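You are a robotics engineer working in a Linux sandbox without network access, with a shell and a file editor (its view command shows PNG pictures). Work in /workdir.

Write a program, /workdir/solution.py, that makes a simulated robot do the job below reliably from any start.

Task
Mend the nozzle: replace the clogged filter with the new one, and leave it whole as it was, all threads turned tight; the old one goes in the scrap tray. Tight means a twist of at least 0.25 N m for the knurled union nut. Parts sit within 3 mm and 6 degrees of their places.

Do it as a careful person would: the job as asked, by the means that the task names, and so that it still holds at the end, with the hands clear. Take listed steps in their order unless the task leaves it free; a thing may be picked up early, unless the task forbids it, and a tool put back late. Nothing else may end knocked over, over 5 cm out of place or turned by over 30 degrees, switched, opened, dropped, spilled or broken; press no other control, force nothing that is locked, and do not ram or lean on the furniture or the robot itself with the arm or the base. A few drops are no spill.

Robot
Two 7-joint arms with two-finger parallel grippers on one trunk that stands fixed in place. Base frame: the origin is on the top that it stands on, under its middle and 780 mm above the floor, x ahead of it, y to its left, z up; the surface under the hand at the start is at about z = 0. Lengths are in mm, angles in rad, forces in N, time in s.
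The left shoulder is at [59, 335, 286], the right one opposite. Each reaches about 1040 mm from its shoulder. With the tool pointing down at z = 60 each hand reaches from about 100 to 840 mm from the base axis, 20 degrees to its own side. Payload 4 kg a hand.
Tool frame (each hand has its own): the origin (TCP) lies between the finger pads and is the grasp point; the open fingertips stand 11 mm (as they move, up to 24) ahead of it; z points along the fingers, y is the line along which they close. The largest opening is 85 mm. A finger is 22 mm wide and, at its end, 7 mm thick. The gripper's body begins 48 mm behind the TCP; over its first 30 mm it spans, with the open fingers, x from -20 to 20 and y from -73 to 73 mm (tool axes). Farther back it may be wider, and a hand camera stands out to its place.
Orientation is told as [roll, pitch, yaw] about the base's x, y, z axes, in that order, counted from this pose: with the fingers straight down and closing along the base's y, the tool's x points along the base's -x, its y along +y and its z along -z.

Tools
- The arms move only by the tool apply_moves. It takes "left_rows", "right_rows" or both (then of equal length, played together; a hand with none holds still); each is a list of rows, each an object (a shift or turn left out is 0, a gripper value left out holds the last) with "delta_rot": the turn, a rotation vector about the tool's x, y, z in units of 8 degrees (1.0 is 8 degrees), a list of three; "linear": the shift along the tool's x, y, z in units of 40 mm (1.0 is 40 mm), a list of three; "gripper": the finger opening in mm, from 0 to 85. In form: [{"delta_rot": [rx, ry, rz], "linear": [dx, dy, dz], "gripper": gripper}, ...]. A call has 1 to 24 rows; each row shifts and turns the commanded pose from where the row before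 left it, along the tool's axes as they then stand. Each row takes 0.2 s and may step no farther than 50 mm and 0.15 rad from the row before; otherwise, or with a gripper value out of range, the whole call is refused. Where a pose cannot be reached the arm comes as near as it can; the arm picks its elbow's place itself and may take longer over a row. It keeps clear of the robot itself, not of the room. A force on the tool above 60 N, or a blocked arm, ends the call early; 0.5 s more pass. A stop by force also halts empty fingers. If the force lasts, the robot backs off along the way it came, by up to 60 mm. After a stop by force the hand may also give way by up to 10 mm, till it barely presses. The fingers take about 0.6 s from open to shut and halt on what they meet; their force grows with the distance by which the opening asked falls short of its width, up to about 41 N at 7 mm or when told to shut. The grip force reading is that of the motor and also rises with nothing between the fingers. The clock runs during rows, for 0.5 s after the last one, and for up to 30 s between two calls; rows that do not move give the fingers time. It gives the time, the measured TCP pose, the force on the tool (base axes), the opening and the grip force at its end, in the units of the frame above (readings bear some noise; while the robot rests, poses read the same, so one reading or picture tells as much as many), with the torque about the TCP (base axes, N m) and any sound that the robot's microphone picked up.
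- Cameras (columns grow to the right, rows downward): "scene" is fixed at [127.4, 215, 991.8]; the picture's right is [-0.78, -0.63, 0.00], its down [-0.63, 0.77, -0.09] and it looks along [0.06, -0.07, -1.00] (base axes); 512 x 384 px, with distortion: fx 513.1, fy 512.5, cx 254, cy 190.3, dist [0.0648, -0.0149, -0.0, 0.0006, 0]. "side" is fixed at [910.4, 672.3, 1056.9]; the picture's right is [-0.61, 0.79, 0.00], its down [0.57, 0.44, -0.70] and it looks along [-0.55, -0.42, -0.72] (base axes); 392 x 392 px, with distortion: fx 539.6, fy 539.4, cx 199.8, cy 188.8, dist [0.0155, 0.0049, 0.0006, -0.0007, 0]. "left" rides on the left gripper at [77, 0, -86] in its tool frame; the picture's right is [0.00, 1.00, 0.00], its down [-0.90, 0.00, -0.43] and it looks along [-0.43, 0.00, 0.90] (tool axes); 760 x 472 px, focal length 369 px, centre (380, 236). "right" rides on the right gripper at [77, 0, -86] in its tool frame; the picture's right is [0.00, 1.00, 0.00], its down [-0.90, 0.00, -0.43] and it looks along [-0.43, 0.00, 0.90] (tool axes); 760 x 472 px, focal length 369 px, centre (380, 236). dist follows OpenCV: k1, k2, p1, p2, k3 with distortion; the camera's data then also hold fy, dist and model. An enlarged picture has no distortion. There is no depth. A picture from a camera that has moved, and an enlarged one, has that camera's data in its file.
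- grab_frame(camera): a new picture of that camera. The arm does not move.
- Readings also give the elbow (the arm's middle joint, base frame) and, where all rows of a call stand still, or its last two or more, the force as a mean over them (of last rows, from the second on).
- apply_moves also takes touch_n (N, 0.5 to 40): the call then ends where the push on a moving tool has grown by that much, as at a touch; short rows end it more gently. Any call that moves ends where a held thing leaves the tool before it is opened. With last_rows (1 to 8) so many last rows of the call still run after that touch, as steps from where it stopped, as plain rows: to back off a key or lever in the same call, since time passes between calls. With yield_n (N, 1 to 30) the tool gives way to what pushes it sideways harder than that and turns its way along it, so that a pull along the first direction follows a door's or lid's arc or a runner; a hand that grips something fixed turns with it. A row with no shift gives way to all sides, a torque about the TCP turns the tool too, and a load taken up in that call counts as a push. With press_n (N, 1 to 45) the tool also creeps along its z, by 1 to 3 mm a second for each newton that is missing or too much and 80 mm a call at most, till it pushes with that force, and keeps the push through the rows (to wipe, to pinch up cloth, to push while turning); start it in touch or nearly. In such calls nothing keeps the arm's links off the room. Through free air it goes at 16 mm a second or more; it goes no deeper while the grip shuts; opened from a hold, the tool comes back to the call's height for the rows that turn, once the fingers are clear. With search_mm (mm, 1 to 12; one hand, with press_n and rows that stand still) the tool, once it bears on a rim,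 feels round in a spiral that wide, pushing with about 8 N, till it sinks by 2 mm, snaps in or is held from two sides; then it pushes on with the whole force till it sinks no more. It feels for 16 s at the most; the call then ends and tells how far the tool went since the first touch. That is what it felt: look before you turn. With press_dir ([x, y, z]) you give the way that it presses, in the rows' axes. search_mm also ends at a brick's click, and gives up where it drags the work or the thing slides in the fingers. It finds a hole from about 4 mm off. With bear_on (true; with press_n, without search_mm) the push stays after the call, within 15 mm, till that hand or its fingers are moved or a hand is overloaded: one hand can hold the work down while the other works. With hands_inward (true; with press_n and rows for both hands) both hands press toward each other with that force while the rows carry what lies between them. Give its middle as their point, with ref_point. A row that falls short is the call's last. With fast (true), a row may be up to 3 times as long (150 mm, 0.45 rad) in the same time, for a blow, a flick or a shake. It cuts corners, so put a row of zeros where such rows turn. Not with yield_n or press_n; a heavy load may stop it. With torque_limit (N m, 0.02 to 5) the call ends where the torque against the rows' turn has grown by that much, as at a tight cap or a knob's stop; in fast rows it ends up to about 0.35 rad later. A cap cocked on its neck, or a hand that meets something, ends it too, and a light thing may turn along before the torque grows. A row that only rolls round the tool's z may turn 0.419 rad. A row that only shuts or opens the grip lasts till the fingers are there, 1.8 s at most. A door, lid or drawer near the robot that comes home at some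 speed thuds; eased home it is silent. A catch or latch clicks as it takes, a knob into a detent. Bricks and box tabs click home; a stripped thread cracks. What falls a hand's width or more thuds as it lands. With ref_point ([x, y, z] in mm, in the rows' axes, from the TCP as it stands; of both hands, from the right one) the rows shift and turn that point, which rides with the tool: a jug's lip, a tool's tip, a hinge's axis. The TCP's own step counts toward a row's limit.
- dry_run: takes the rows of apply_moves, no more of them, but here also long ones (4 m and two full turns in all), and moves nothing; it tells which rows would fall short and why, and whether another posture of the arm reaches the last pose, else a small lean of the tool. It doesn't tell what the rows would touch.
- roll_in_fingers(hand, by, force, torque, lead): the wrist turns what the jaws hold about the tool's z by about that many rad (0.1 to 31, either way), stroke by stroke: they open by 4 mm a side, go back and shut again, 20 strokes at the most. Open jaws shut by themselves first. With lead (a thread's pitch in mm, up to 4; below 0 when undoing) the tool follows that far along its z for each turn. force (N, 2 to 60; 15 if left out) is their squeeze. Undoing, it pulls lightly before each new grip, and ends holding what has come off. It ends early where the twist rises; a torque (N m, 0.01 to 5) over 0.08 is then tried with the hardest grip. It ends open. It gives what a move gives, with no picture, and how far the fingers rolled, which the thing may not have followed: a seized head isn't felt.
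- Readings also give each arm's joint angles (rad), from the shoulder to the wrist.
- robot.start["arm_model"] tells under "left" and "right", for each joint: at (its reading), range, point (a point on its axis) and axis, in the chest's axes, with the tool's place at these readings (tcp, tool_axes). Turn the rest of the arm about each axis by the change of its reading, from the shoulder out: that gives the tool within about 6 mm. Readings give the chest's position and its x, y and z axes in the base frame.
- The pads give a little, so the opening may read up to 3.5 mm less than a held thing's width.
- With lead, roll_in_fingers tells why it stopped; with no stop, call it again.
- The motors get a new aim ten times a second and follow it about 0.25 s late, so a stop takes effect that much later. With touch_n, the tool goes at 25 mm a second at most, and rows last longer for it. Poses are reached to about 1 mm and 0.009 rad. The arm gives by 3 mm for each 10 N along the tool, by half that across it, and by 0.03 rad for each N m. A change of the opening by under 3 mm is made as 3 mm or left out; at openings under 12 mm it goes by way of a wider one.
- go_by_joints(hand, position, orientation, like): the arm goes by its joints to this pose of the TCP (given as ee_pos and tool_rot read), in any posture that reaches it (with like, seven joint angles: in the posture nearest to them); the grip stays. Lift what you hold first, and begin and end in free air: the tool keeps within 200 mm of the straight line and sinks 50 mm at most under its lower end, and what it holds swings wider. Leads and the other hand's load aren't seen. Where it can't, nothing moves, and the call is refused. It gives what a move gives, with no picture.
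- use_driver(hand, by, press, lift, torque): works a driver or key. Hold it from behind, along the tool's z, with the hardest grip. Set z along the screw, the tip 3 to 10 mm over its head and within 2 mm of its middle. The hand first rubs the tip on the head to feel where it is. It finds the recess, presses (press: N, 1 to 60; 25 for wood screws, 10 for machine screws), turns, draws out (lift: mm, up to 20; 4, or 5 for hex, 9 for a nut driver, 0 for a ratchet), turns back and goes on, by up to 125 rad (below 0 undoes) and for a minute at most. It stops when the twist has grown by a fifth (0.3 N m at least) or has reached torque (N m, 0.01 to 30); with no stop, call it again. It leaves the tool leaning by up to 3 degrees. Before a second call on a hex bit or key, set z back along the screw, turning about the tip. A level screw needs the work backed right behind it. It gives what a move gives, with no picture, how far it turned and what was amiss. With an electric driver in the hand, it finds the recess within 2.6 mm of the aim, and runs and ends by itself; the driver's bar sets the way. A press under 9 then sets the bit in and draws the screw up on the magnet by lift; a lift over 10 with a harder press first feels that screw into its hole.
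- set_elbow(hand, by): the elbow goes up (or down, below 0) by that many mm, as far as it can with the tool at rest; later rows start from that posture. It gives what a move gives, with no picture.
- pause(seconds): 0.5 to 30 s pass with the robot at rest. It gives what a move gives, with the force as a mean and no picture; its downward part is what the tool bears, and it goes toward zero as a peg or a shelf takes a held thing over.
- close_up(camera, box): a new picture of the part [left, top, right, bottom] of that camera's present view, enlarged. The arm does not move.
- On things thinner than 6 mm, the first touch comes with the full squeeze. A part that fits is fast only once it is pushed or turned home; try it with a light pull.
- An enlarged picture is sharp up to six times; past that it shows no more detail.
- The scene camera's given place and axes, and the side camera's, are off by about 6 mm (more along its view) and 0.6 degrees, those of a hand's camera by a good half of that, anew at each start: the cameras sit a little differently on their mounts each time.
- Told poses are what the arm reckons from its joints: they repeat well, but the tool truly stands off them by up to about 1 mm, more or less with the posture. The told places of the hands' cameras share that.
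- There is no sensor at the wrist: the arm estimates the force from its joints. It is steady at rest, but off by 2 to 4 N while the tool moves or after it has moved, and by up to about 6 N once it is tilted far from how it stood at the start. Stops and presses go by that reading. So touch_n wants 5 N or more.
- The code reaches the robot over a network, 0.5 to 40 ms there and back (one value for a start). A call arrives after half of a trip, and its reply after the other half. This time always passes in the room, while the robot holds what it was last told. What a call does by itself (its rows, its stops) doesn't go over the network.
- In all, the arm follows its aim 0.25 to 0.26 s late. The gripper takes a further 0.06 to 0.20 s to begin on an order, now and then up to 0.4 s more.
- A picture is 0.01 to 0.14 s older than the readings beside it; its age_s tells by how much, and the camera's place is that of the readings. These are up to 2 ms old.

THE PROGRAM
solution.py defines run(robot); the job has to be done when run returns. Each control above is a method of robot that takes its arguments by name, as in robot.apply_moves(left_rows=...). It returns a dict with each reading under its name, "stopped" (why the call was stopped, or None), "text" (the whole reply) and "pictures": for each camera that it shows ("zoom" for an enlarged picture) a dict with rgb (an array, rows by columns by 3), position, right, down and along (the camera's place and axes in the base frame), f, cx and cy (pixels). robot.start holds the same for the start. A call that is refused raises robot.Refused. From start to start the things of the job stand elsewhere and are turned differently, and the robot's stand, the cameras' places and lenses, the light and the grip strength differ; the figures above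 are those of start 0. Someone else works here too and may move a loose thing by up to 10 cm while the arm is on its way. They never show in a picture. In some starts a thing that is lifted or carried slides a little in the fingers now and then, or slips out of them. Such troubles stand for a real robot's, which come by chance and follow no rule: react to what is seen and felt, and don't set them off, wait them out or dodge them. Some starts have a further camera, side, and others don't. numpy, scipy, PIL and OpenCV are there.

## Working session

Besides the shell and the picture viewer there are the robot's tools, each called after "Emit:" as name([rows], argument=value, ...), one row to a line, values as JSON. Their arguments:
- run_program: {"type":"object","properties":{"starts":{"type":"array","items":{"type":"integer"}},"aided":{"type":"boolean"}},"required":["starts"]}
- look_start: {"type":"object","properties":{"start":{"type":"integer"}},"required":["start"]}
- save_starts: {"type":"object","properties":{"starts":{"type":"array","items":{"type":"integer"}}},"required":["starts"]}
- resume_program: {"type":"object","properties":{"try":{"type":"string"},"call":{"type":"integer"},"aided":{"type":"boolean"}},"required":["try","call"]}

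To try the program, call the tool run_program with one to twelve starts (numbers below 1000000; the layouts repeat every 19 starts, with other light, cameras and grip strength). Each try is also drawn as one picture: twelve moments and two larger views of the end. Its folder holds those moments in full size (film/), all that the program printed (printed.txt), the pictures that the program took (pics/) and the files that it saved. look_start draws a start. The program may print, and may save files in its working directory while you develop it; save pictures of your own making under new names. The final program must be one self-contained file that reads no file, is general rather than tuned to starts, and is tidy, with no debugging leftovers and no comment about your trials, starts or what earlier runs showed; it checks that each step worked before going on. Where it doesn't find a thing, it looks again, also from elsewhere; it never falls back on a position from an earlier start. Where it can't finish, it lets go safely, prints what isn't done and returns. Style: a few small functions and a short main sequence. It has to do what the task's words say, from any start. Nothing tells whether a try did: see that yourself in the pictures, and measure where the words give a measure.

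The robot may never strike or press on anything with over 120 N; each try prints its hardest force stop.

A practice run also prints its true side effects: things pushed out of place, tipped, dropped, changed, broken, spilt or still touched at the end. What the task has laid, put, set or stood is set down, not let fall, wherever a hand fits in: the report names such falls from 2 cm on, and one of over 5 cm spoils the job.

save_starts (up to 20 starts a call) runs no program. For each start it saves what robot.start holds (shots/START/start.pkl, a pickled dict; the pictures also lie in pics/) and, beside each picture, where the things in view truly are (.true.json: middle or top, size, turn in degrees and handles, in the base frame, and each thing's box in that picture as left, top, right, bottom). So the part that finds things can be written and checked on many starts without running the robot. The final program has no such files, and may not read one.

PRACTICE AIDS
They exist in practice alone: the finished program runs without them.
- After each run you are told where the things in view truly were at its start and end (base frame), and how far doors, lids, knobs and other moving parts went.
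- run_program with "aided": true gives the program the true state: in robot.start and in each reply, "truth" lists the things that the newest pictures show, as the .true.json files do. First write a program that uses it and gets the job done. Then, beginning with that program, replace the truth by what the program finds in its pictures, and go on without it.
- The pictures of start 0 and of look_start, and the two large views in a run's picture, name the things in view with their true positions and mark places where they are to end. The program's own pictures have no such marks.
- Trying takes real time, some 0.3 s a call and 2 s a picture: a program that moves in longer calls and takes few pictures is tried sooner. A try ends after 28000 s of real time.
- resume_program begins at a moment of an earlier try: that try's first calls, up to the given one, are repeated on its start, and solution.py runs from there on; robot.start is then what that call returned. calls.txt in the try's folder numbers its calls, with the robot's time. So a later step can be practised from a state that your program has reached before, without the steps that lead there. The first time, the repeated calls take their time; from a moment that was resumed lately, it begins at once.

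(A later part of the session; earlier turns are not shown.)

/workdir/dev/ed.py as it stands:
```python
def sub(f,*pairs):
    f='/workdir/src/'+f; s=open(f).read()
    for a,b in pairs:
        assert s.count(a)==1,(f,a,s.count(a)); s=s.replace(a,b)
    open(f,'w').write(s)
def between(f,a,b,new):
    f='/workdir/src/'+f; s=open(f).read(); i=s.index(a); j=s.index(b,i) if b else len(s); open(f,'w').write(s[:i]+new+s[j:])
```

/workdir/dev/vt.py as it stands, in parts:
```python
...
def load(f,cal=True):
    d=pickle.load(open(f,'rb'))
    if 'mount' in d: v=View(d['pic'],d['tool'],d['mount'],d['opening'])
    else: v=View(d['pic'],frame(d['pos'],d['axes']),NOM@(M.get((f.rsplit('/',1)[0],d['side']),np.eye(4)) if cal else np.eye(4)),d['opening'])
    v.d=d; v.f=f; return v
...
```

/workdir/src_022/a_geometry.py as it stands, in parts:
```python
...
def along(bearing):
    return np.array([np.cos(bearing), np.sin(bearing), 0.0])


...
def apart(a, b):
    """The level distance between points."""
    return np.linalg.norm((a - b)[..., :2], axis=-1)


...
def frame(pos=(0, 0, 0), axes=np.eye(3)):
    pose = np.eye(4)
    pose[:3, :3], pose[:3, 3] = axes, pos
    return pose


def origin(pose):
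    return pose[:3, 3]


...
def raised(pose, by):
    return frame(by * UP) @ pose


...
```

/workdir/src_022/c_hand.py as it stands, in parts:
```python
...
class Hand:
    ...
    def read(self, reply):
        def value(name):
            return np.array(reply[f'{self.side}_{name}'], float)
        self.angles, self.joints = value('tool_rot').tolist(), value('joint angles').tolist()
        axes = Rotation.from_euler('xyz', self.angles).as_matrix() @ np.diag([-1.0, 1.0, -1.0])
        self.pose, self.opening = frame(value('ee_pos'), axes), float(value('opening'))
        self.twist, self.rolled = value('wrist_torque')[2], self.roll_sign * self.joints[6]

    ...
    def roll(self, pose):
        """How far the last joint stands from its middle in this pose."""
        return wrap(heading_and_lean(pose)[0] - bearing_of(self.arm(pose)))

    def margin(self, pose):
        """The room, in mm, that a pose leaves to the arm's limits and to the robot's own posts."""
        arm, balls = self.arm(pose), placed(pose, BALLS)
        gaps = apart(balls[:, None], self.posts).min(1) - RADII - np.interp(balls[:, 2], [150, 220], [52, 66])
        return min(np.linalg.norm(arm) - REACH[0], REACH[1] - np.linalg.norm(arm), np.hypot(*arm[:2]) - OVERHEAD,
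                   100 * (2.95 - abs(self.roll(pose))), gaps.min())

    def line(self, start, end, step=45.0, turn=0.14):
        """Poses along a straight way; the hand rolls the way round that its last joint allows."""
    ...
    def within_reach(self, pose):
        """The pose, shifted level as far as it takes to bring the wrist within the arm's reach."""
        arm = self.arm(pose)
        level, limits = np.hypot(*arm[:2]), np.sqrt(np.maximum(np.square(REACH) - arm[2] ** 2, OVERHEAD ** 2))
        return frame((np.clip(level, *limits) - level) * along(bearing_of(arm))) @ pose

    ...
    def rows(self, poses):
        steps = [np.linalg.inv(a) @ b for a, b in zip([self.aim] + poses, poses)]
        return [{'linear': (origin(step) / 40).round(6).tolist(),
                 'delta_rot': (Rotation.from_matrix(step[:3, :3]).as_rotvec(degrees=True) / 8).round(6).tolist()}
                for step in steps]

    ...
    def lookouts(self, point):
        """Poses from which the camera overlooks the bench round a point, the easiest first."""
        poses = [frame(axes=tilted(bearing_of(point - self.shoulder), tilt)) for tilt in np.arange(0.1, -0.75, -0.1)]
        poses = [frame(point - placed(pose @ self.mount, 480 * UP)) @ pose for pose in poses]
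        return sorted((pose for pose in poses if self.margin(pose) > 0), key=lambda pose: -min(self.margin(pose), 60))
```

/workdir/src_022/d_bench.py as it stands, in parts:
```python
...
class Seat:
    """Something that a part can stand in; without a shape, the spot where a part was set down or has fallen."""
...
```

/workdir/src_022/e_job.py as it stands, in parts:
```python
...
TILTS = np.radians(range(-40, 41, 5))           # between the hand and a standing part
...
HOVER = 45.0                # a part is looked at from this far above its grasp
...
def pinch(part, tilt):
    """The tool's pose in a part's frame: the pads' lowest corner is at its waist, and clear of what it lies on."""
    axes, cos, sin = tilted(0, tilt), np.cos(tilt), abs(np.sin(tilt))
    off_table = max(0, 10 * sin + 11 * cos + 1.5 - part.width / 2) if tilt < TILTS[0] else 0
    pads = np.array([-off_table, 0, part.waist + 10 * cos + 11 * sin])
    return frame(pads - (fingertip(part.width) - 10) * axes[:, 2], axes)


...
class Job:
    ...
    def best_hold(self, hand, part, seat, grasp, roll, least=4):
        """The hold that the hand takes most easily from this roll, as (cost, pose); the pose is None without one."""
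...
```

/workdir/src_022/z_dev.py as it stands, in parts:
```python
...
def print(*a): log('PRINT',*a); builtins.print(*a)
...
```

Emit:
run_program(starts=[58,60,62,64], aided=true)

```text
start 58: the program ran to its end; ended at 242 s after 192 calls; force stops 0; side effects: none; picture: runs/023_start58/film.png
truly, at the start (base frame, mm): nozzle holder middle [253.0, 266.0, 32.0], turned -73.0 degrees; new filter middle [248.0, 410.0, 27.0], turned -103.0 degrees; nozzle tip middle [253.0, 266.0, 93.0], turned -73.0 degrees; knurled union nut middle [253.0, 266.0, 65.0], turned -73.0 degrees; scrap tray top [353.0, 422.0, 4.0], turned -104.0 degrees; first near bristle tips middle [464.0, 44.0, 147.0], slid to -0.0 (shut 0.0, open 28.0); second near bristle tips middle [464.0, 12.0, 147.0], slid to -0.0 (shut 0.0, open 28.0); near nipper jaw middle [507.0, 18.0, 171.0], turned to 7.0 degrees (shut 0.0, open 7.0); first left bristle tips middle [483.0, 69.0, 148.0], slid to -0.0 (shut 0.0, open 28.0); far nipper jaw middle [517.0, 18.0, 171.0], turned to 7.0 degrees (shut 0.0, open 7.0); first near bristle tuft middle [464.0, 44.0, 115.0], turned to 0.0 degrees (shut 0.0, open 50.0); second near bristle tuft middle [464.0, 12.0, 115.0], turned to -0.0 degrees (shut 0.0, open 50.0); second left bristle tips middle [517.0, 65.0, 148.0], slid to -0.0 (shut 0.0, open 28.0); first left bristle tuft middle [483.0, 69.0, 116.0], turned to 0.0 degrees (shut 0.0, open 50.0); first far bristle tips middle [546.0, 50.0, 148.0], slid to -0.0 (shut 0.0, open 28.0); second left bristle tuft middle [517.0, 65.0, 116.0], turned to 0.0 degrees (shut 0.0, open 50.0)
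truly, at the end (base frame, mm): nozzle holder middle [253.0, 266.0, 32.0], turned -73.0 degrees; new filter middle [248.0, 410.0, 27.0], turned -103.0 degrees; nozzle tip middle [147.0, 213.0, 29.0], turned -119.0 degrees; knurled union nut middle [148.0, 213.0, 11.0], turned 80.0 degrees; clogged filter middle [354.0, 423.0, 27.0], turned -36.0 degrees; scrap tray top [353.0, 422.0, 4.0], turned -104.0 degrees; filter stand middle [248.0, 410.0, 7.0], turned -103.0 degrees; good bin middle [360.0, 560.0, 30.0], turned -88.0 degrees; reject bin middle [360.0, 690.0, 30.0], turned -90.0 degrees; orange tray middle [353.0, 422.0, 14.0], turned -104.0 degrees; parts scale tare button middle [514.0, 595.0, 19.0], slid to -0.0 (shut 0.0, open 2.0); ink pad middle [510.0, 445.0, 8.0], turned -90.0 degrees; raw component middle [468.0, 287.0, 7.0], turned -83.0 degrees; raw component middle [468.0, 235.0, 7.0], turned -89.0 degrees; raw component middle [468.0, 183.0, 7.0], turned -83.0 degrees; parts scale middle [600.0, 650.0, 9.0], turned -90.0 degrees
truly, parts that move: first near bristle tips slides from 0 (shut) to 28 (open) mm: -0 at the start, -0 to -0 on the way, -0 at the end; second near bristle tips slides from 0 (shut) to 28 (open) mm: -0 at the start, -0 to -0 on the way, -0 at the end; near nipper jaw turns from 0 (shut) to 7 (open) degrees: 7 at the start, 7 to 7 on the way, 7 at the end; first left bristle tips slides from 0 (shut) to 28 (open) mm: -0 at the start, -0 to -0 on the way, -0 at the end; far nipper jaw turns from 0 (shut) to 7 (open) degrees: 7 at the start, 7 to 7 on the way, 7 at the end; first near bristle tuft turns from 0 (shut) to 50 (open) degrees: 0 at the start, 0 to 0 on the way, 0 at the end; second near bristle tuft turns from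 0 (shut) to 50 (open) degrees: -0 at the start, -0 to -0 on the way, -0 at the end; second left bristle tips slides from 0 (shut) to 28 (open) mm: -0 at the start, -0 to -0 on the way, -0 at the end
The nozzle holder was not where it had been; trying again.
The scrap tray was not where it had been; trying again.
The right hand did not get to [205. 280. 370.]; trying again.
The right hand did not get to [205. 280. 370.]; trying again.
The right hand did not get to [175. 418.  96.]; trying again.
The right hand did not get to [205. 280. 370.]; trying again.
The right hand did not get to [175. 418.  96.]; trying again.
The right hand did not get to [205. 280. 370.]; trying again.
The right hand did not get to [205. 280. 370.]; trying again.
The right hand did not get to [197. 245. 363.]; trying again.
Stopped: it went wrong too often. Not done: put in the new filter; put the tip back; tighten the union nut.
The hands may not be clear: the right hand did not get to [ 396. -381.  300.].

start 60: the program ran to its end; ended at 362 s after 252 calls; force stops 0; side effects: none; picture: runs/023_start60/film.png
truly, at the start (base frame, mm): nozzle holder middle [209.0, 241.0, 32.0], turned -115.0 degrees; new filter middle [215.0, 418.0, 27.0], turned -58.0 degrees; nozzle tip middle [209.0, 241.0, 93.0], turned -115.0 degrees; knurled union nut middle [209.0, 241.0, 65.0], turned -115.0 degrees; scrap tray top [344.0, 358.0, 4.0], turned -95.0 degrees; second near bristle tips middle [464.0, 12.0, 147.0], slid to -0.0 (shut 0.0, open 28.0); near nipper jaw middle [507.0, 18.0, 171.0], turned to 7.0 degrees (shut 0.0, open 7.0); first near bristle tips middle [464.0, 44.0, 147.0], slid to -0.0 (shut 0.0, open 28.0); far nipper jaw middle [517.0, 18.0, 171.0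], turned to 7.0 degrees (shut 0.0, open 7.0); first left bristle tips middle [483.0, 69.0, 148.0], slid to -0.0 (shut 0.0, open 28.0); second near bristle tuft middle [464.0, 12.0, 115.0], turned to -0.0 degrees (shut 0.0, open 50.0); second left bristle tips middle [517.0, 65.0, 148.0], slid to -0.0 (shut 0.0, open 28.0); first near bristle tuft middle [464.0, 44.0, 115.0], turned to 0.0 degrees (shut 0.0, open 50.0); first left bristle tuft middle [483.0, 69.0, 116.0], turned to 0.0 degrees (shut 0.0, open 50.0); first far bristle tips middle [546.0, 50.0, 148.0], slid to -0.0 (shut 0.0, open 28.0); second far bristle tips middle [552.0, 19.0, 148.0], slid to -0.0 (shut 0.0, open 28.0)
truly, at the end (base frame, mm): nozzle holder middle [209.0, 241.0, 32.0], turned -115.0 degrees; new filter middle [209.0, 241.0, 71.0], turned -58.0 degrees; nozzle tip middle [209.0, 240.0, 93.0], turned -85.0 degrees; knurled union nut middle [209.0, 241.0, 65.0], turned 105.0 degrees; clogged filter middle [345.0, 361.0, 27.0], turned -176.0 degrees; scrap tray top [344.0, 358.0, 4.0], turned -95.0 degrees; air hose middle [439.0, -283.0, 82.0]; pressure knob middle [350.0, -580.0, 112.0], turned to 200.0 degrees (shut 0.0, open 280.0); good bin middle [360.0, 560.0, 30.0], turned -88.0 degrees; finished component middle [401.0, -257.0, 27.0], turned -90.0 degrees; terminal block middle [456.0, -343.0, 7.0], turned -82.0 degrees; terminal block middle [474.0, -364.0, 7.0], turned -72.0 degrees; finished component middle [444.0, -256.0, 27.0], turned -91.0 degrees; reject bin middle [360.0, 690.0, 30.0], turned -90.0 degrees; air hose middle [537.0, -312.0, 34.0]; finished component middle [401.0, -224.0, 27.0], turned -91.0 degrees
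truly, parts that move: second near bristle tips slides from 0 (shut) to 28 (open) mm: -0 at the start, -0 to -0 on the way, -0 at the end; near nipper jaw turns from 0 (shut) to 7 (open) degrees: 7 at the start, 7 to 7 on the way, 7 at the end; first near bristle tips slides from 0 (shut) to 28 (open) mm: -0 at the start, -0 to -0 on the way, -0 at the end; far nipper jaw turns from 0 (shut) to 7 (open) degrees: 7 at the start, 7 to 7 on the way, 7 at the end; first left bristle tips slides from 0 (shut) to 28 (open) mm: -0 at the start, -0 to -0 on the way, -0 at the end; second near bristle tuft turns from 0 (shut) to 50 (open) degrees: -0 at the start, -0 to -0 on the way, -0 at the end; second left bristle tips slides from 0 (shut) to 28 (open) mm: -0 at the start, -0 to -0 on the way, -0 at the end; first near bristle tuft turns from 0 (shut) to 50 (open) degrees: 0 at the start, 0 to 0 on the way, 0 at the end
The nozzle holder was not where it had been; trying again.
The scrap tray was not where it had been; trying again.
The scrap tray needs another grasp; trying again.
The filter stand was not where it had been; trying again.
The nozzle holder was not where it had been; trying again.
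The nozzle tip was not where it had been; trying again.
The nozzle is mended.

start 62: the program ran to its end; ended at 393 s after 257 calls; force stops 0; side effects: none; picture: runs/023_start62/film.png
truly, at the start (base frame, mm): nozzle holder middle [242.0, 254.0, 32.0], turned -39.0 degrees; new filter middle [211.0, 400.0, 27.0], turned -68.0 degrees; nozzle tip middle [242.0, 254.0, 93.0], turned -39.0 degrees; knurled union nut middle [242.0, 254.0, 65.0], turned -39.0 degrees; scrap tray top [347.0, 408.0, 4.0], turned -83.0 degrees; first near bristle tips middle [464.0, 44.0, 147.0], slid to -0.0 (shut 0.0, open 28.0); second near bristle tips middle [464.0, 12.0, 147.0], slid to -0.0 (shut 0.0, open 28.0); first left bristle tips middle [483.0, 69.0, 148.0], slid to -0.0 (shut 0.0, open 28.0); first near bristle tuft middle [464.0, 44.0, 115.0], turned to 0.0 degrees (shut 0.0, open 50.0); near nipper jaw middle [507.0, 18.0, 171.0], turned to 7.0 degrees (shut 0.0, open 7.0); second near bristle tuft middle [464.0, 12.0, 115.0], turned to -0.0 degrees (shut 0.0, open 50.0); first left bristle tuft middle [483.0, 69.0, 116.0], turned to 0.0 degrees (shut 0.0, open 50.0); far nipper jaw middle [517.0, 18.0, 171.0], turned to 7.0 degrees (shut 0.0, open 7.0); second left bristle tips middle [517.0, 65.0, 148.0], slid to -0.0 (shut 0.0, open 28.0); second left bristle tuft middle [517.0, 65.0, 116.0], turned to 0.0 degrees (shut 0.0, open 50.0); first far bristle tips middle [546.0, 50.0, 148.0], slid to -0.0 (shut 0.0, open 28.0)
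truly, at the end (base frame, mm): nozzle holder middle [242.0, 254.0, 32.0], turned -39.0 degrees; new filter middle [241.0, 254.0, 71.0], turned -113.0 degrees; nozzle tip middle [241.0, 254.0, 93.0], turned -41.0 degrees; knurled union nut middle [242.0, 254.0, 65.0], turned 141.0 degrees; clogged filter middle [346.0, 408.0, 27.0], turned 6.0 degrees; scrap tray top [347.0, 408.0, 4.0], turned -83.0 degrees; air hose middle [439.0, -283.0, 82.0]; pressure knob middle [350.0, -580.0, 112.0], turned to 200.0 degrees (shut 0.0, open 280.0); good bin middle [360.0, 560.0, 30.0], turned -88.0 degrees; finished component middle [401.0, -257.0, 27.0], turned -90.0 degrees; terminal block middle [456.0, -344.0, 7.0], turned -82.0 degrees; terminal block middle [474.0, -364.0, 7.0], turned -72.0 degrees; finished component middle [444.0, -257.0, 27.0], turned -91.0 degrees; reject bin middle [360.0, 690.0, 30.0], turned -90.0 degrees; air hose middle [537.0, -312.0, 34.0]; finished component middle [401.0, -224.0, 27.0], turned -91.0 degrees
truly, parts that move: first near bristle tips slides from 0 (shut) to 28 (open) mm: -0 at the start, -0 to -0 on the way, -0 at the end; second near bristle tips slides from 0 (shut) to 28 (open) mm: -0 at the start, -0 to -0 on the way, -0 at the end; first left bristle tips slides from 0 (shut) to 28 (open) mm: -0 at the start, -0 to -0 on the way, -0 at the end; first near bristle tuft turns from 0 (shut) to 50 (open) degrees: 0 at the start, 0 to 0 on the way, 0 at the end; near nipper jaw turns from 0 (shut) to 7 (open) degrees: 7 at the start, 7 to 7 on the way, 7 at the end; second near bristle tuft turns from 0 (shut) to 50 (open) degrees: -0 at the start, -0 to -0 on the way, -0 at the end; first left bristle tuft turns from 0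 (shut) to 50 (open) degrees: 0 at the start, 0 to 0 on the way, 0 at the end; far nipper jaw turns from 0 (shut) to 7 (open) degrees: 7 at the start, 7 to 7 on the way, 7 at the end
The nozzle holder was not where it had been; trying again.
The scrap tray was not where it had been; trying again.
The filter stand was not where it had been; trying again.
The nozzle holder was not where it had been; trying again.
The nozzle holder was not where it had been; trying again.
The nozzle tip was not where it had been; trying again.
The nozzle is mended.

start 64: the program ran to its end; ended at 383 s after 254 calls; force stops 0; side effects: none; picture: runs/023_start64/film.png
truly, at the start (base frame, mm): nozzle holder middle [234.0, 23.0, 32.0], turned -158.0 degrees; new filter middle [246.0, 237.0, 27.0], turned -106.0 degrees; nozzle tip middle [234.0, 23.0, 93.0], turned -158.0 degrees; knurled union nut middle [234.0, 23.0, 65.0], turned -158.0 degrees; scrap tray top [353.0, 178.0, 4.0], turned -77.0 degrees; first left bristle tips middle [483.0, -131.0, 148.0], slid to -0.0 (shut 0.0, open 28.0); first near bristle tips middle [464.0, -156.0, 147.0], slid to -0.0 (shut 0.0, open 28.0); second near bristle tips middle [464.0, -188.0, 147.0], slid to -0.0 (shut 0.0, open 28.0); second left bristle tips middle [517.0, -135.0, 148.0], slid to -0.0 (shut 0.0, open 28.0); first left bristle tuft middle [483.0, -131.0, 116.0], turned to 0.0 degrees (shut 0.0, open 50.0); first near bristle tuft middle [464.0, -156.0, 115.0], turned to 0.0 degrees (shut 0.0, open 50.0); first far bristle tips middle [546.0, -150.0, 148.0], slid to -0.0 (shut 0.0, open 28.0); second near bristle tuft middle [464.0, -188.0, 115.0], turned to -0.0 degrees (shut 0.0, open 50.0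); second left bristle tuft middle [517.0, -135.0, 116.0], turned to 0.0 degrees (shut 0.0, open 50.0); second far bristle tips middle [552.0, -181.0, 148.0], slid to -0.0 (shut 0.0, open 28.0); first far bristle tuft middle [546.0, -150.0, 115.0], turned to -0.0 degrees (shut 0.0, open 50.0)
truly, at the end (base frame, mm): nozzle holder middle [234.0, 25.0, 32.0], turned -160.0 degrees; new filter middle [234.0, 25.0, 71.0], turned -110.0 degrees; nozzle tip middle [235.0, 24.0, 93.0], turned -70.0 degrees; knurled union nut middle [234.0, 25.0, 65.0], turned 115.0 degrees; clogged filter middle [357.0, 178.0, 27.0], turned -171.0 degrees; scrap tray top [353.0, 178.0, 4.0], turned -77.0 degrees; air hose middle [439.0, -483.0, 82.0]; second near bristle tips middle [464.0, -188.0, 147.0], slid to -0.0 (shut 0.0, open 28.0); near nipper jaw middle [507.0, -182.0, 171.0], turned to 7.0 degrees (shut 0.0, open 7.0); finished component middle [401.0, -358.0, 27.0], turned -89.0 degrees; finished component middle [358.0, -391.0, 27.0], turned -88.0 degrees; finished component middle [401.0, -424.0, 27.0], turned -91.0 degrees; second near bristle tuft middle [464.0, -188.0, 115.0], turned to -0.0 degrees (shut 0.0, open 50.0); finished component middle [444.0, -391.0, 27.0], turned -88.0 degrees; finished component middle [444.0, -358.0, 27.0], turned -89.0 degrees; finished component middle [401.0, -325.0, 27.0], turned -90.0 degrees
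truly, parts that move: first left bristle tips slides from 0 (shut) to 28 (open) mm: -0 at the start, -0 to -0 on the way, -0 at the end; first near bristle tips slides from 0 (shut) to 28 (open) mm: -0 at the start, -0 to -0 on the way, -0 at the end; second near bristle tips slides from 0 (shut) to 28 (open) mm: -0 at the start, -0 to -0 on the way, -0 at the end; second left bristle tips slides from 0 (shut) to 28 (open) mm: -0 at the start, -0 to -0 on the way, -0 at the end; first left bristle tuft turns from 0 (shut) to 50 (open) degrees: 0 at the start, 0 to 0 on the way, 0 at the end; first near bristle tuft turns from 0 (shut) to 50 (open) degrees: 0 at the start, 0 to 0 on the way, 0 at the end; first far bristle tips slides from 0 (shut) to 28 (open) mm: -0 at the start, -0 to -0 on the way, -0 at the end; second near bristle tuft turns from 0 (shut) to 50 (open) degrees: -0 at the start, -0 to -0 on the way, -0 at the end
The nozzle holder was not where it had been; trying again.
The scrap tray was not where it had been; trying again.
The filter stand was not where it had been; trying again.
The nozzle holder was not where it had been; trying again.
The nozzle tip was not where it had been; trying again.
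The nozzle is mended.
```

```bash
cd /workdir && n=$(grep -n "SHIFT stand" runs/023_start58/log.txt | head -1 | cut -d: -f1); grep -E "^  t[0-9.]+ r" <(head -$n runs/023_start58/log.txt) | tail -3 | cut -c1-150; tail -n +$n runs/023_start58/log.txt | sed -E 's/ F\[[^]]*\] Tz[^ ]*//; s/right hand out of reach, approached as far as the arm can/OOR/' | grep -v PIC | cut -c1-190 | head -60
```

```text
  t152.6 r p[147.4 211.4  91.7] h0.78 l0.008 o69.9 F[-1.3, 0.1, -0.3] Tz-0.09 q3 0.742 q7 -0.168  
  t157.8 r p[ 394.9 -382.   300.2] h-0.32 l0.005 o69.9 F[-1.6, 0.6, -0.5] Tz0.02 q3 1.634 q7 -0.553  
  t163.6 r p[ 394.8 -381.9  300. ] h-0.32 l0.005 o69.7 F[-0.2, -0.4, 0.9] Tz0.0 q3 -0.031 q7 -0.159  
SHIFT stand filter stand [-72.87  11.76   0.  ]
>> pick ['new filter', 'nozzle holder'] 
  t212.7 l p[272.2 594.7 299.9] h0.45 l0.003 o69.9 q3 0.665 q7 0.534  
>> calibrate [] 
  MARGIN -9
  t217.8 r p[172.9 418.7  94.1] h1.83 l0.173 o69.9 q3 -0.572 q7 0.326  
  FIT sight n3 share 0.08 at [179.46 413.01  -0.  ] yaw 75.0 tilt 0.0 moved [ 0.41  0.03 -0.  ]
>> find ['filter stand'] 
  DRY right [0] [196.73 244.67 363.23]
  MARGIN -22
  t219.3 r p[169.4 400.9 174.9] h1.83 l0.185 o85.1 q3 -0.625 q7 0.3 ['OOR: row 3 (row 3: the arm would meet the other arm; sho', 'stops so far: 1', 'stopped in row 4 (left hand): the arm was
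PRINT The right hand did not get to [205. 280. 370.]; trying again.
>> pick ['new filter', 'nozzle holder'] 
>> calibrate [] 
  MARGIN -8
  t221.5 r p[176.  417.6  90.2] h1.83 l0.168 o70.4 q3 -0.592 q7 0.319 ['stops so far: 1'] 
  FIT sight n3 share 0.08 at [180.99 415.18   0.01] yaw 74.8 tilt 0.0 moved [-0.06  0.2   0.01]
>> find ['filter stand'] 
  DRY right [0] [196.73 244.67 363.23]
  MARGIN -22
  t222.8 r p[172.6 406.6 108.3] h1.83 l0.155 o85.1 q3 -0.585 q7 0.307 ['OOR: row 3 (row 3: the arm would meet the other arm; sho', 'stops so far: 2', "stopped in row 3 (right hand): the arm 
PRINT The right hand did not get to [205. 280. 370.]; trying again.
>> pick ['new filter', 'nozzle holder'] 
  DRY right [0 0] [253.13 263.72 139.15]
  DRY right [0 0] [254.04 262.68 139.64]
  DRY right [0 0] [254.33 261.58 139.94]
  DRY right [0 0] [256.   261.1  140.04]
>> calibrate [] 
  MARGIN -6
  t224.3 r p[173.2 405.9 156.3] h1.83 l0.168 o70.4 q3 -0.583 q7 0.319 ["OOR: row 2 (row 2: the arm would meet the robot's body; ", 'stops so far: 2'] 
PRINT The right hand did not get to [175. 418.  96.]; trying again.
>> pick ['new filter', 'nozzle holder'] 
>> calibrate [] 
  t226.3 r p[173.  418.3  95.3] h1.83 l0.175 o70.4 q3 -0.562 q7 0.319 ['stops so far: 2'] 
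  FIT sight n3 share 0.08 at [180.51 415.22  -0.01] yaw 74.2 tilt 0.0 moved [-0.54  0.24 -0.01]
>> find ['filter stand'] 
  DRY right [0] [196.73 244.67 363.23]
  MARGIN -22
  t227.5 r p[170.3 408.1 100.9] h1.83 l0.155 o85.1 q3 -0.557 q7 0.312 ['stops so far: 3', "stopped in row 2 (right hand): the arm was blocked (arm near the robot's body); the commanded pose 
PRINT The right hand did not get to [205. 280. 370.]; trying again.
>> pick ['new filter', 'nozzle holder'] 
  DRY right [0 0] [253.13 263.72 139.15]
  DRY right [0 0] [254.04 262.68 139.64]
  DRY right [0 0] [254.33 261.58 139.94]
  DRY right [0 0] [256.   261.1  140.04]
>> calibrate [] 
  MARGIN -8
  t229.3 r p[171.2 407.7 149.4] h1.83 l0.180 o70.4 q3 -0.559 q7 0.314 ["OOR: row 1 (row 1: the arm would meet the robot's body; ", 'stops so far: 3'] 
PRINT The right hand did not get to [175. 418.  96.]; trying again.
>> pick ['new filter', 'nozzle holder'] 
>> calibrate [] 
  t231.1 r p[173.5 418.8  95.6] h1.83 l0.169 o70.4 q3 -0.532 q7 0.333 ['stops so far: 3'] 
  FIT sight n3 share 0.07 at [185.   432.78   0.  ] yaw 73.7 tilt 0.0 moved [-0.05 -0.2   0.  ]
>> find ['filter stand'] 
  DRY right [0] [196.73 244.67 363.23]
  MARGIN -22
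  t232.6 r p[170.6 402.8 173. ] h1.83 l0.183 o85.1 q3 -0.532 q7 0.319 ['OOR: row 4 (row 4: the arm would meet the other arm; sho', 'stops so far: 4', 'stopped in row 4 (left hand): the arm w
PRINT The right hand did not get to [205. 280. 370.]; trying again.
>> pick ['new filter', 'nozzle holder'] 
>> calibrate [] 
```

```bash
cd /workdir && python - <<'EOF'
exec(open('dev/ed.py').read())
between('c_hand.py', "    def within_reach(self, pose):", "    def rows(self, poses):", '''    def eased(self, pose):
        """The pose, shifted level as far as it takes to leave some margin."""
        shifts = [frame(r * along(b)) for r in (8, 16, 25, 36, 50, 70, 100, 150) for b in np.arange(0, 6.2, 0.39)]
        return pose if self.margin(pose) > 4 else max(
            shifts @ pose, key=lambda p: min(self.margin(p), 10) - 0.2 * apart(origin(p), origin(pose)))

    def way(self, pose, height, step=45.0, turn=0.14):
        """Poses that lead up to `height`, across and round the posts, and down to the pose."""
        first, last = [self.eased(raised(p, height - p[2, 3])) if p[2, 3] < height else p for p in (self.aim, pose)]
        tightest = min(self.line(first, last)[:-1], key=self.margin, default=None)
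        poses = [self.aim]
        for end in first, last if tightest is None else self.eased(tightest), last, pose:
            if not np.allclose(end, poses[-1], atol=1e-4):
                poses += self.line(poses[-1], end, step, turn)
        return poses[1:]

''')
EOF
cat > /tmp/wt.py <<'EOF'
import sys,pickle,glob,time,random
src=sys.argv[1]
exec(''.join(open(f).read() for f in sorted(glob.glob(f'/workdir/{src}/[a-y]_*.py'))))
class R: start=pickle.load(open('/workdir/shots/1/start.pkl','rb'))
job=Job(R); b=job.bench; rnd=random.Random(1)
b.holder.pose=frame((900,900,0)); b.crowding=lambda p:0
res=[]; T=0
while len(res)<500:
    h=rnd.choice(job.hands); P=[]
    c=np.array([rnd.uniform(150,350),rnd.uniform(0,520),0])
    for k in range(2):
        pt=c+[rnd.uniform(-60,60),rnd.uniform(-150,150),0]; pt[0]=max(pt[0],130)
        if k==1 and rnd.random()<.3: P+=h.lookouts(pt)[:1]; continue
        seat=Seat('x',pose=frame(pt))
        for t in sorted(TILTS[::2],key=abs):
            cost,p=job.best_hold(h,b.new,seat,pinch(b.new,t),0)
            if p is not None: P.append(raised(p,HOVER)); break
    if len(P)<2: continue
    h.aim=h.pose=P[0]; h.rolled=h.roll(P[0]); t=time.time()
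    w=h.way(P[1],260 if P[1][2,3]>200 else 175,step=20); T+=time.time()-t
    assert np.allclose(w[-1],P[1],atol=1e-4)
    res.append(min(h.margin(p) for p in w))
res=np.array(res); print(src,'below 0/-5/-10/-20:',[(res<v).sum() for v in (0,-5,-10,-20)],res.min().round(),'ms',T/len(res)*1e3)
EOF
(python /tmp/wt.py src_022 & python /tmp/wt.py src; wait)
```

```text
src_022 below 0/-5/-10/-20: [np.int64(33), np.int64(13), np.int64(7), np.int64(5)] -38.0 ms 1.917776107788086
src below 0/-5/-10/-20: [np.int64(1), np.int64(0), np.int64(0), np.int64(0)] -4.0 ms 6.932621002197266
```

```bash
cd /workdir && python - <<'EOF'
exec(open('dev/ed.py').read())
sub('c_hand.py',
 ("min(self.line(first, last)[:-1], key=self.margin, default=None)", "min(self.line(first, last), key=self.margin)"),
 ("last if tightest is None else self.eased(tightest)", "self.eased(tightest)"))
EOF
python /tmp/wt.py src; awk 'length>120{print FILENAME": "FNR": "length}' src/[a-e]_*.py; cat src/*.py dev/shift.py > solution.py
```

```text
src below 0/-5/-10/-20: [np.int64(1), np.int64(0), np.int64(0), np.int64(0)] -4.0 ms 5.460545539855957
```

Emit:
run_program(starts=[58,55,52,46], aided=true)

```text
start 58: the program ran to its end; ended at 281 s after 200 calls; force stops 0; side effects: none; picture: runs/024_start58/film.png
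truly, at the start (base frame, mm): nozzle holder middle [253.0, 266.0, 32.0], turned -73.0 degrees; new filter middle [248.0, 410.0, 27.0], turned -103.0 degrees; nozzle tip middle [253.0, 266.0, 93.0], turned -73.0 degrees; knurled union nut middle [253.0, 266.0, 65.0], turned -73.0 degrees; scrap tray top [353.0, 422.0, 4.0], turned -104.0 degrees; first near bristle tips middle [464.0, 44.0, 147.0], slid to -0.0 (shut 0.0, open 28.0); second near bristle tips middle [464.0, 12.0, 147.0], slid to -0.0 (shut 0.0, open 28.0); near nipper jaw middle [507.0, 18.0, 171.0], turned to 7.0 degrees (shut 0.0, open 7.0); first left bristle tips middle [483.0, 69.0, 148.0], slid to -0.0 (shut 0.0, open 28.0); far nipper jaw middle [517.0, 18.0, 171.0], turned to 7.0 degrees (shut 0.0, open 7.0); first near bristle tuft middle [464.0, 44.0, 115.0], turned to 0.0 degrees (shut 0.0, open 50.0); second near bristle tuft middle [464.0, 12.0, 115.0], turned to -0.0 degrees (shut 0.0, open 50.0); second left bristle tips middle [517.0, 65.0, 148.0], slid to -0.0 (shut 0.0, open 28.0); first left bristle tuft middle [483.0, 69.0, 116.0], turned to 0.0 degrees (shut 0.0, open 50.0); first far bristle tips middle [546.0, 50.0, 148.0], slid to -0.0 (shut 0.0, open 28.0); second left bristle tuft middle [517.0, 65.0, 116.0], turned to 0.0 degrees (shut 0.0, open 50.0)
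truly, at the end (base frame, mm): nozzle holder middle [253.0, 266.0, 32.0], turned -73.0 degrees; new filter middle [414.0, 161.0, 8.0], turned -126.0 degrees; nozzle tip middle [148.0, 213.0, 29.0], turned -119.0 degrees; knurled union nut middle [147.0, 213.0, 11.0], turned 80.0 degrees; clogged filter middle [352.0, 423.0, 27.0], turned -58.0 degrees; scrap tray top [353.0, 422.0, 4.0], turned -104.0 degrees; air hose middle [439.0, -283.0, 82.0]; good bin middle [360.0, 560.0, 30.0], turned -88.0 degrees; finished component middle [401.0, -257.0, 27.0], turned -90.0 degrees; terminal block middle [456.0, -344.0, 7.0], turned -82.0 degrees; terminal block middle [474.0, -364.0, 7.0], turned -72.0 degrees; finished component middle [444.0, -257.0, 27.0], turned -91.0 degrees; air hose middle [537.0, -312.0, 34.0]; reject bin middle [360.0, 690.0, 30.0], turned -90.0 degrees; finished component middle [401.0, -224.0, 27.0], turned -91.0 degrees; finished component middle [498.0, -292.0, 3.0], turned -88.0 degrees
truly, parts that move: first near bristle tips slides from 0 (shut) to 28 (open) mm: -0 at the start, -0 to -0 on the way, -0 at the end; second near bristle tips slides from 0 (shut) to 28 (open) mm: -0 at the start, -0 to -0 on the way, -0 at the end; near nipper jaw turns from 0 (shut) to 7 (open) degrees: 7 at the start, 7 to 7 on the way, 7 at the end; first left bristle tips slides from 0 (shut) to 28 (open) mm: -0 at the start, -0 to -0 on the way, -0 at the end; far nipper jaw turns from 0 (shut) to 7 (open) degrees: 7 at the start, 7 to 7 on the way, 7 at the end; first near bristle tuft turns from 0 (shut) to 50 (open) degrees: 0 at the start, 0 to 0 on the way, 0 at the end; second near bristle tuft turns from 0 (shut) to 50 (open) degrees: -0 at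 the start, -0 to -0 on the way, -0 at the end; second left bristle tips slides from 0 (shut) to 28 (open) mm: -0 at the start, -0 to -0 on the way, -0 at the end
The nozzle holder was not where it had been; trying again.
The scrap tray was not where it had been; trying again.
The filter stand was not where it had been; trying again.
The left hand did not get to [441. 153. 336.]; trying again.
The new filter slipped out of the fingers; trying again.
The nozzle holder was not where it had been; trying again.
The new filter was not in the nozzle holder; trying again.
The fingers did not get hold of the new filter; trying again.
The fingers did not get hold of the new filter; trying again.
The fingers did not get hold of the new filter; trying again.
Stopped: it went wrong too often. Not done: put in the new filter; put the tip back; tighten the union nut.

start 55: the program ran to its end; ended at 477 s after 289 calls; force stops 0; side effects: none; picture: runs/024_start55/film.png
truly, at the start (base frame, mm): nozzle holder middle [240.0, 375.0, 32.0], turned -59.0 degrees; new filter middle [213.0, 514.0, 27.0], turned -119.0 degrees; nozzle tip middle [240.0, 375.0, 93.0], turned -59.0 degrees; knurled union nut middle [240.0, 375.0, 65.0], turned -59.0 degrees; scrap tray top [331.0, 530.0, 4.0], turned 104.0 degrees; second near bristle tips middle [464.0, 112.0, 147.0], slid to -0.0 (shut 0.0, open 28.0); near nipper jaw middle [507.0, 118.0, 171.0], turned to 7.0 degrees (shut 0.0, open 7.0); first near bristle tips middle [464.0, 144.0, 147.0], slid to -0.0 (shut 0.0, open 28.0); far nipper jaw middle [517.0, 118.0, 171.0], turned to 7.0 degrees (shut 0.0, open 7.0); second near bristle tuft middle [464.0, 112.0, 115.0], turned to -0.0 degrees (shut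 0.0, open 50.0); first left bristle tips middle [483.0, 169.0, 148.0], slid to -0.0 (shut 0.0, open 28.0); first near bristle tuft middle [464.0, 144.0, 115.0], turned to 0.0 degrees (shut 0.0, open 50.0); second left bristle tips middle [517.0, 165.0, 148.0], slid to -0.0 (shut 0.0, open 28.0); second far bristle tips middle [552.0, 119.0, 148.0], slid to -0.0 (shut 0.0, open 28.0); first left bristle tuft middle [483.0, 169.0, 116.0], turned to 0.0 degrees (shut 0.0, open 50.0); first far bristle tips middle [546.0, 150.0, 148.0], slid to -0.0 (shut 0.0, open 28.0)
truly, at the end (base frame, mm): nozzle holder middle [240.0, 375.0, 32.0], turned -58.0 degrees; new filter middle [240.0, 374.0, 71.0], turned -132.0 degrees; nozzle tip middle [240.0, 375.0, 93.0], turned -44.0 degrees; knurled union nut middle [240.0, 375.0, 65.0], turned 141.0 degrees; clogged filter middle [332.0, 530.0, 27.0], turned -44.0 degrees; scrap tray top [331.0, 530.0, 4.0], turned 104.0 degrees; pressure knob middle [350.0, -480.0, 112.0], turned to 200.0 degrees (shut 0.0, open 280.0); air hose middle [439.0, -183.0, 82.0]; good bin middle [360.0, 660.0, 30.0], turned -88.0 degrees; air valve middle [350.0, -603.0, 100.0], turned to 90.0 degrees (shut 0.0, open 90.0); orange tray middle [331.0, 530.0, 14.0], turned 104.0 degrees; filter stand middle [213.0, 514.0, 7.0], turned -119.0 degrees; terminal block middle [474.0, -264.0, 7.0], turned -72.0 degrees; terminal block middle [456.0, -244.0, 7.0], turned -82.0 degrees; air hose middle [537.0, -212.0, 34.0]; reject bin middle [360.0, 790.0, 30.0], turned -90.0 degrees
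truly, parts that move: second near bristle tips slides from 0 (shut) to 28 (open) mm: -0 at the start, -0 to -0 on the way, -0 at the end; near nipper jaw turns from 0 (shut) to 7 (open) degrees: 7 at the start, 7 to 7 on the way, 7 at the end; first near bristle tips slides from 0 (shut) to 28 (open) mm: -0 at the start, -0 to -0 on the way, -0 at the end; far nipper jaw turns from 0 (shut) to 7 (open) degrees: 7 at the start, 7 to 7 on the way, 7 at the end; second near bristle tuft turns from 0 (shut) to 50 (open) degrees: -0 at the start, -0 to -0 on the way, -0 at the end; first left bristle tips slides from 0 (shut) to 28 (open) mm: -0 at the start, -0 to -0 on the way, -0 at the end; first near bristle tuft turns from 0 (shut) to 50 (open) degrees: 0 at the start, 0 to 0 on the way, 0 at the end; second left bristle tips slides from 0 (shut) to 28 (open) mm: -0 at the start, -0 to -0 on the way, -0 at the end
The nozzle holder was not where it had been; trying again.
The scrap tray was not where it had been; trying again.
The filter stand was not where it had been; trying again.
The nozzle holder was not where it had been; trying again.
The nozzle tip was not where it had been; trying again.
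The nozzle is mended.

start 52: the program ran to its end; ended at 438 s after 316 calls; force stops 0; side effects: none; picture: runs/024_start52/film.png
truly, at the start (base frame, mm): nozzle holder middle [188.0, 295.0, 32.0], turned -114.0 degrees; new filter middle [229.0, 422.0, 27.0], turned -86.0 degrees; nozzle tip middle [188.0, 295.0, 93.0], turned -114.0 degrees; knurled union nut middle [188.0, 295.0, 65.0], turned -114.0 degrees; scrap tray top [334.0, 368.0, 4.0], turned 76.0 degrees; second near bristle tips middle [464.0, 12.0, 147.0], slid to -0.0 (shut 0.0, open 28.0); first near bristle tips middle [464.0, 44.0, 147.0], slid to -0.0 (shut 0.0, open 28.0); near nipper jaw middle [507.0, 18.0, 171.0], turned to 7.0 degrees (shut 0.0, open 7.0); far nipper jaw middle [517.0, 18.0, 171.0], turned to 7.0 degrees (shut 0.0, open 7.0); first left bristle tips middle [483.0, 69.0, 148.0], slid to -0.0 (shut 0.0, open 28.0); second near bristle tuft middle [464.0, 12.0, 115.0], turned to -0.0 degrees (shut 0.0, open 50.0); first near bristle tuft middle [464.0, 44.0, 115.0], turned to 0.0 degrees (shut 0.0, open 50.0); second left bristle tips middle [517.0, 65.0, 148.0], slid to -0.0 (shut 0.0, open 28.0); first left bristle tuft middle [483.0, 69.0, 116.0], turned to 0.0 degrees (shut 0.0, open 50.0); second far bristle tips middle [552.0, 19.0, 148.0], slid to -0.0 (shut 0.0, open 28.0); first far bristle tips middle [546.0, 50.0, 148.0], slid to -0.0 (shut 0.0, open 28.0)
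truly, at the end (base frame, mm): nozzle holder middle [188.0, 295.0, 32.0], turned -114.0 degrees; new filter middle [188.0, 296.0, 71.0], turned -47.0 degrees; nozzle tip middle [188.0, 296.0, 93.0], turned -166.0 degrees; knurled union nut middle [188.0, 295.0, 65.0], turned 35.0 degrees; clogged filter middle [333.0, 367.0, 27.0], turned -99.0 degrees; scrap tray top [334.0, 368.0, 4.0], turned 76.0 degrees; air hose middle [439.0, -283.0, 82.0]; good bin middle [360.0, 560.0, 30.0], turned -88.0 degrees; finished component middle [401.0, -257.0, 27.0], turned -90.0 degrees; terminal block middle [456.0, -344.0, 7.0], turned -82.0 degrees; finished component middle [444.0, -257.0, 27.0], turned -91.0 degrees; terminal block middle [474.0, -364.0, 7.0], turned -72.0 degrees; reject bin middle [360.0, 690.0, 30.0], turned -90.0 degrees; air hose middle [537.0, -312.0, 34.0]; finished component middle [401.0, -224.0, 27.0], turned -91.0 degrees; finished component middle [498.0, -292.0, 3.0], turned -88.0 degrees
truly, parts that move: second near bristle tips slides from 0 (shut) to 28 (open) mm: -0 at the start, -0 to -0 on the way, -0 at the end; first near bristle tips slides from 0 (shut) to 28 (open) mm: -0 at the start, -0 to -0 on the way, -0 at the end; near nipper jaw turns from 0 (shut) to 7 (open) degrees: 7 at the start, 7 to 7 on the way, 7 at the end; far nipper jaw turns from 0 (shut) to 7 (open) degrees: 7 at the start, 7 to 7 on the way, 7 at the end; first left bristle tips slides from 0 (shut) to 28 (open) mm: -0 at the start, -0 to -0 on the way, -0 at the end; second near bristle tuft turns from 0 (shut) to 50 (open) degrees: -0 at the start, -0 to -0 on the way, -0 at the end; first near bristle tuft turns from 0 (shut) to 50 (open) degrees: 0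 at the start, 0 to 0 on the way, 0 at the end; second left bristle tips slides from 0 (shut) to 28 (open) mm: -0 at the start, -0 to -0 on the way, -0 at the end
The nozzle holder was not where it had been; trying again.
The scrap tray was not where it had been; trying again.
The scrap tray needs another grasp; trying again.
The clogged filter slipped out of the fingers; trying again.
The filter stand was not where it had been; trying again.
The nozzle holder was not where it had been; trying again.
The nozzle tip was not where it had been; trying again.
The nozzle tip slipped out of the fingers; trying again.
The nozzle is mended.

start 46: the program ran to its end; ended at 285 s after 207 calls; force stops 0; side effects: none; picture: runs/024_start46/film.png
truly, at the start (base frame, mm): nozzle holder middle [137.0, -31.0, 32.0], turned -115.0 degrees; new filter middle [182.0, 131.0, 27.0], turned -101.0 degrees; nozzle tip middle [137.0, -31.0, 93.0], turned -115.0 degrees; knurled union nut middle [137.0, -31.0, 65.0], turned -115.0 degrees; scrap tray top [302.0, 158.0, 4.0], turned 143.0 degrees; first left bristle tips middle [433.0, -181.0, 148.0], slid to -0.0 (shut 0.0, open 28.0); second left bristle tips middle [467.0, -185.0, 148.0], slid to -0.0 (shut 0.0, open 28.0); first far bristle tips middle [496.0, -200.0, 148.0], slid to -0.0 (shut 0.0, open 28.0); near nipper jaw middle [457.0, -232.0, 171.0], turned to 7.0 degrees (shut 0.0, open 7.0); far nipper jaw middle [467.0, -232.0, 171.0], turned to 7.0 degrees (shut 0.0, open 7.0); first near bristle tips middle [414.0, -206.0, 147.0], slid to -0.0 (shut 0.0, open 28.0); first left bristle tuft middle [433.0, -181.0, 116.0], turned to 0.0 degrees (shut 0.0, open 50.0); second left bristle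 tuft middle [467.0, -185.0, 116.0], turned to 0.0 degrees (shut 0.0, open 50.0); second far bristle tips middle [502.0, -231.0, 148.0], slid to -0.0 (shut 0.0, open 28.0); second near bristle tips middle [414.0, -238.0, 147.0], slid to -0.0 (shut 0.0, open 28.0); first far bristle tuft middle [496.0, -200.0, 115.0], turned to -0.0 degrees (shut 0.0, open 50.0)
truly, at the end (base frame, mm): nozzle holder middle [137.0, -31.0, 32.0], turned -115.0 degrees; new filter middle [182.0, 132.0, 27.0], turned -106.0 degrees; nozzle tip middle [221.0, -111.0, 29.0], turned -57.0 degrees; knurled union nut middle [221.0, -111.0, 11.0], turned 147.0 degrees; clogged filter middle [304.0, 157.0, 27.0], turned -130.0 degrees; scrap tray top [302.0, 158.0, 4.0], turned 143.0 degrees; near nipper jaw middle [457.0, -232.0, 171.0], turned to 7.0 degrees (shut 0.0, open 7.0); second near bristle tips middle [414.0, -238.0, 147.0], slid to -0.0 (shut 0.0, open 28.0); far nipper jaw middle [467.0, -232.0, 171.0], turned to 7.0 degrees (shut 0.0, open 7.0); first near bristle tips middle [414.0, -206.0, 147.0], slid to -0.0 (shut 0.0, open 28.0); second near bristle tuft middle [414.0, -238.0, 115.0], turned to -0.0 degrees (shut 0.0, open 50.0); second far bristle tips middle [502.0, -231.0, 148.0], slid to -0.0 (shut 0.0, open 28.0); first left bristle tips middle [433.0, -181.0, 148.0], slid to -0.0 (shut 0.0, open 28.0); first near bristle tuft middle [414.0, -206.0, 115.0], turned to 0.0 degrees (shut 0.0, open 50.0); first far bristle tips middle [496.0, -200.0, 148.0], slid to -0.0 (shut 0.0, open 28.0); second left bristle tips middle [467.0, -185.0, 148.0], slid to -0.0 (shut 0.0, open 28.0)
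truly, parts that move: first left bristle tips slides from 0 (shut) to 28 (open) mm: -0 at the start, -0 to -0 on the way, -0 at the end; second left bristle tips slides from 0 (shut) to 28 (open) mm: -0 at the start, -0 to -0 on the way, -0 at the end; first far bristle tips slides from 0 (shut) to 28 (open) mm: -0 at the start, -0 to -0 on the way, -0 at the end; near nipper jaw turns from 0 (shut) to 7 (open) degrees: 7 at the start, 7 to 7 on the way, 7 at the end; far nipper jaw turns from 0 (shut) to 7 (open) degrees: 7 at the start, 7 to 7 on the way, 7 at the end; first near bristle tips slides from 0 (shut) to 28 (open) mm: -0 at the start, -0 to -0 on the way, -0 at the end; first left bristle tuft turns from 0 (shut) to 50 (open) degrees: 0 at the start, 0 to 0 on the way, 0 at the end; second left bristle tuft turns from 0 (shut) to 50 (open) degrees: 0 at the start, 0 to 0 on the way, 0 at the end
The nozzle holder was not where it had been; trying again.
The scrap tray was not where it had been; trying again.
The filter stand was not where it had been; trying again.
Stopped: the nozzle holder was not found. Not done: put in the new filter; put the tip back; tighten the union nut.
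```

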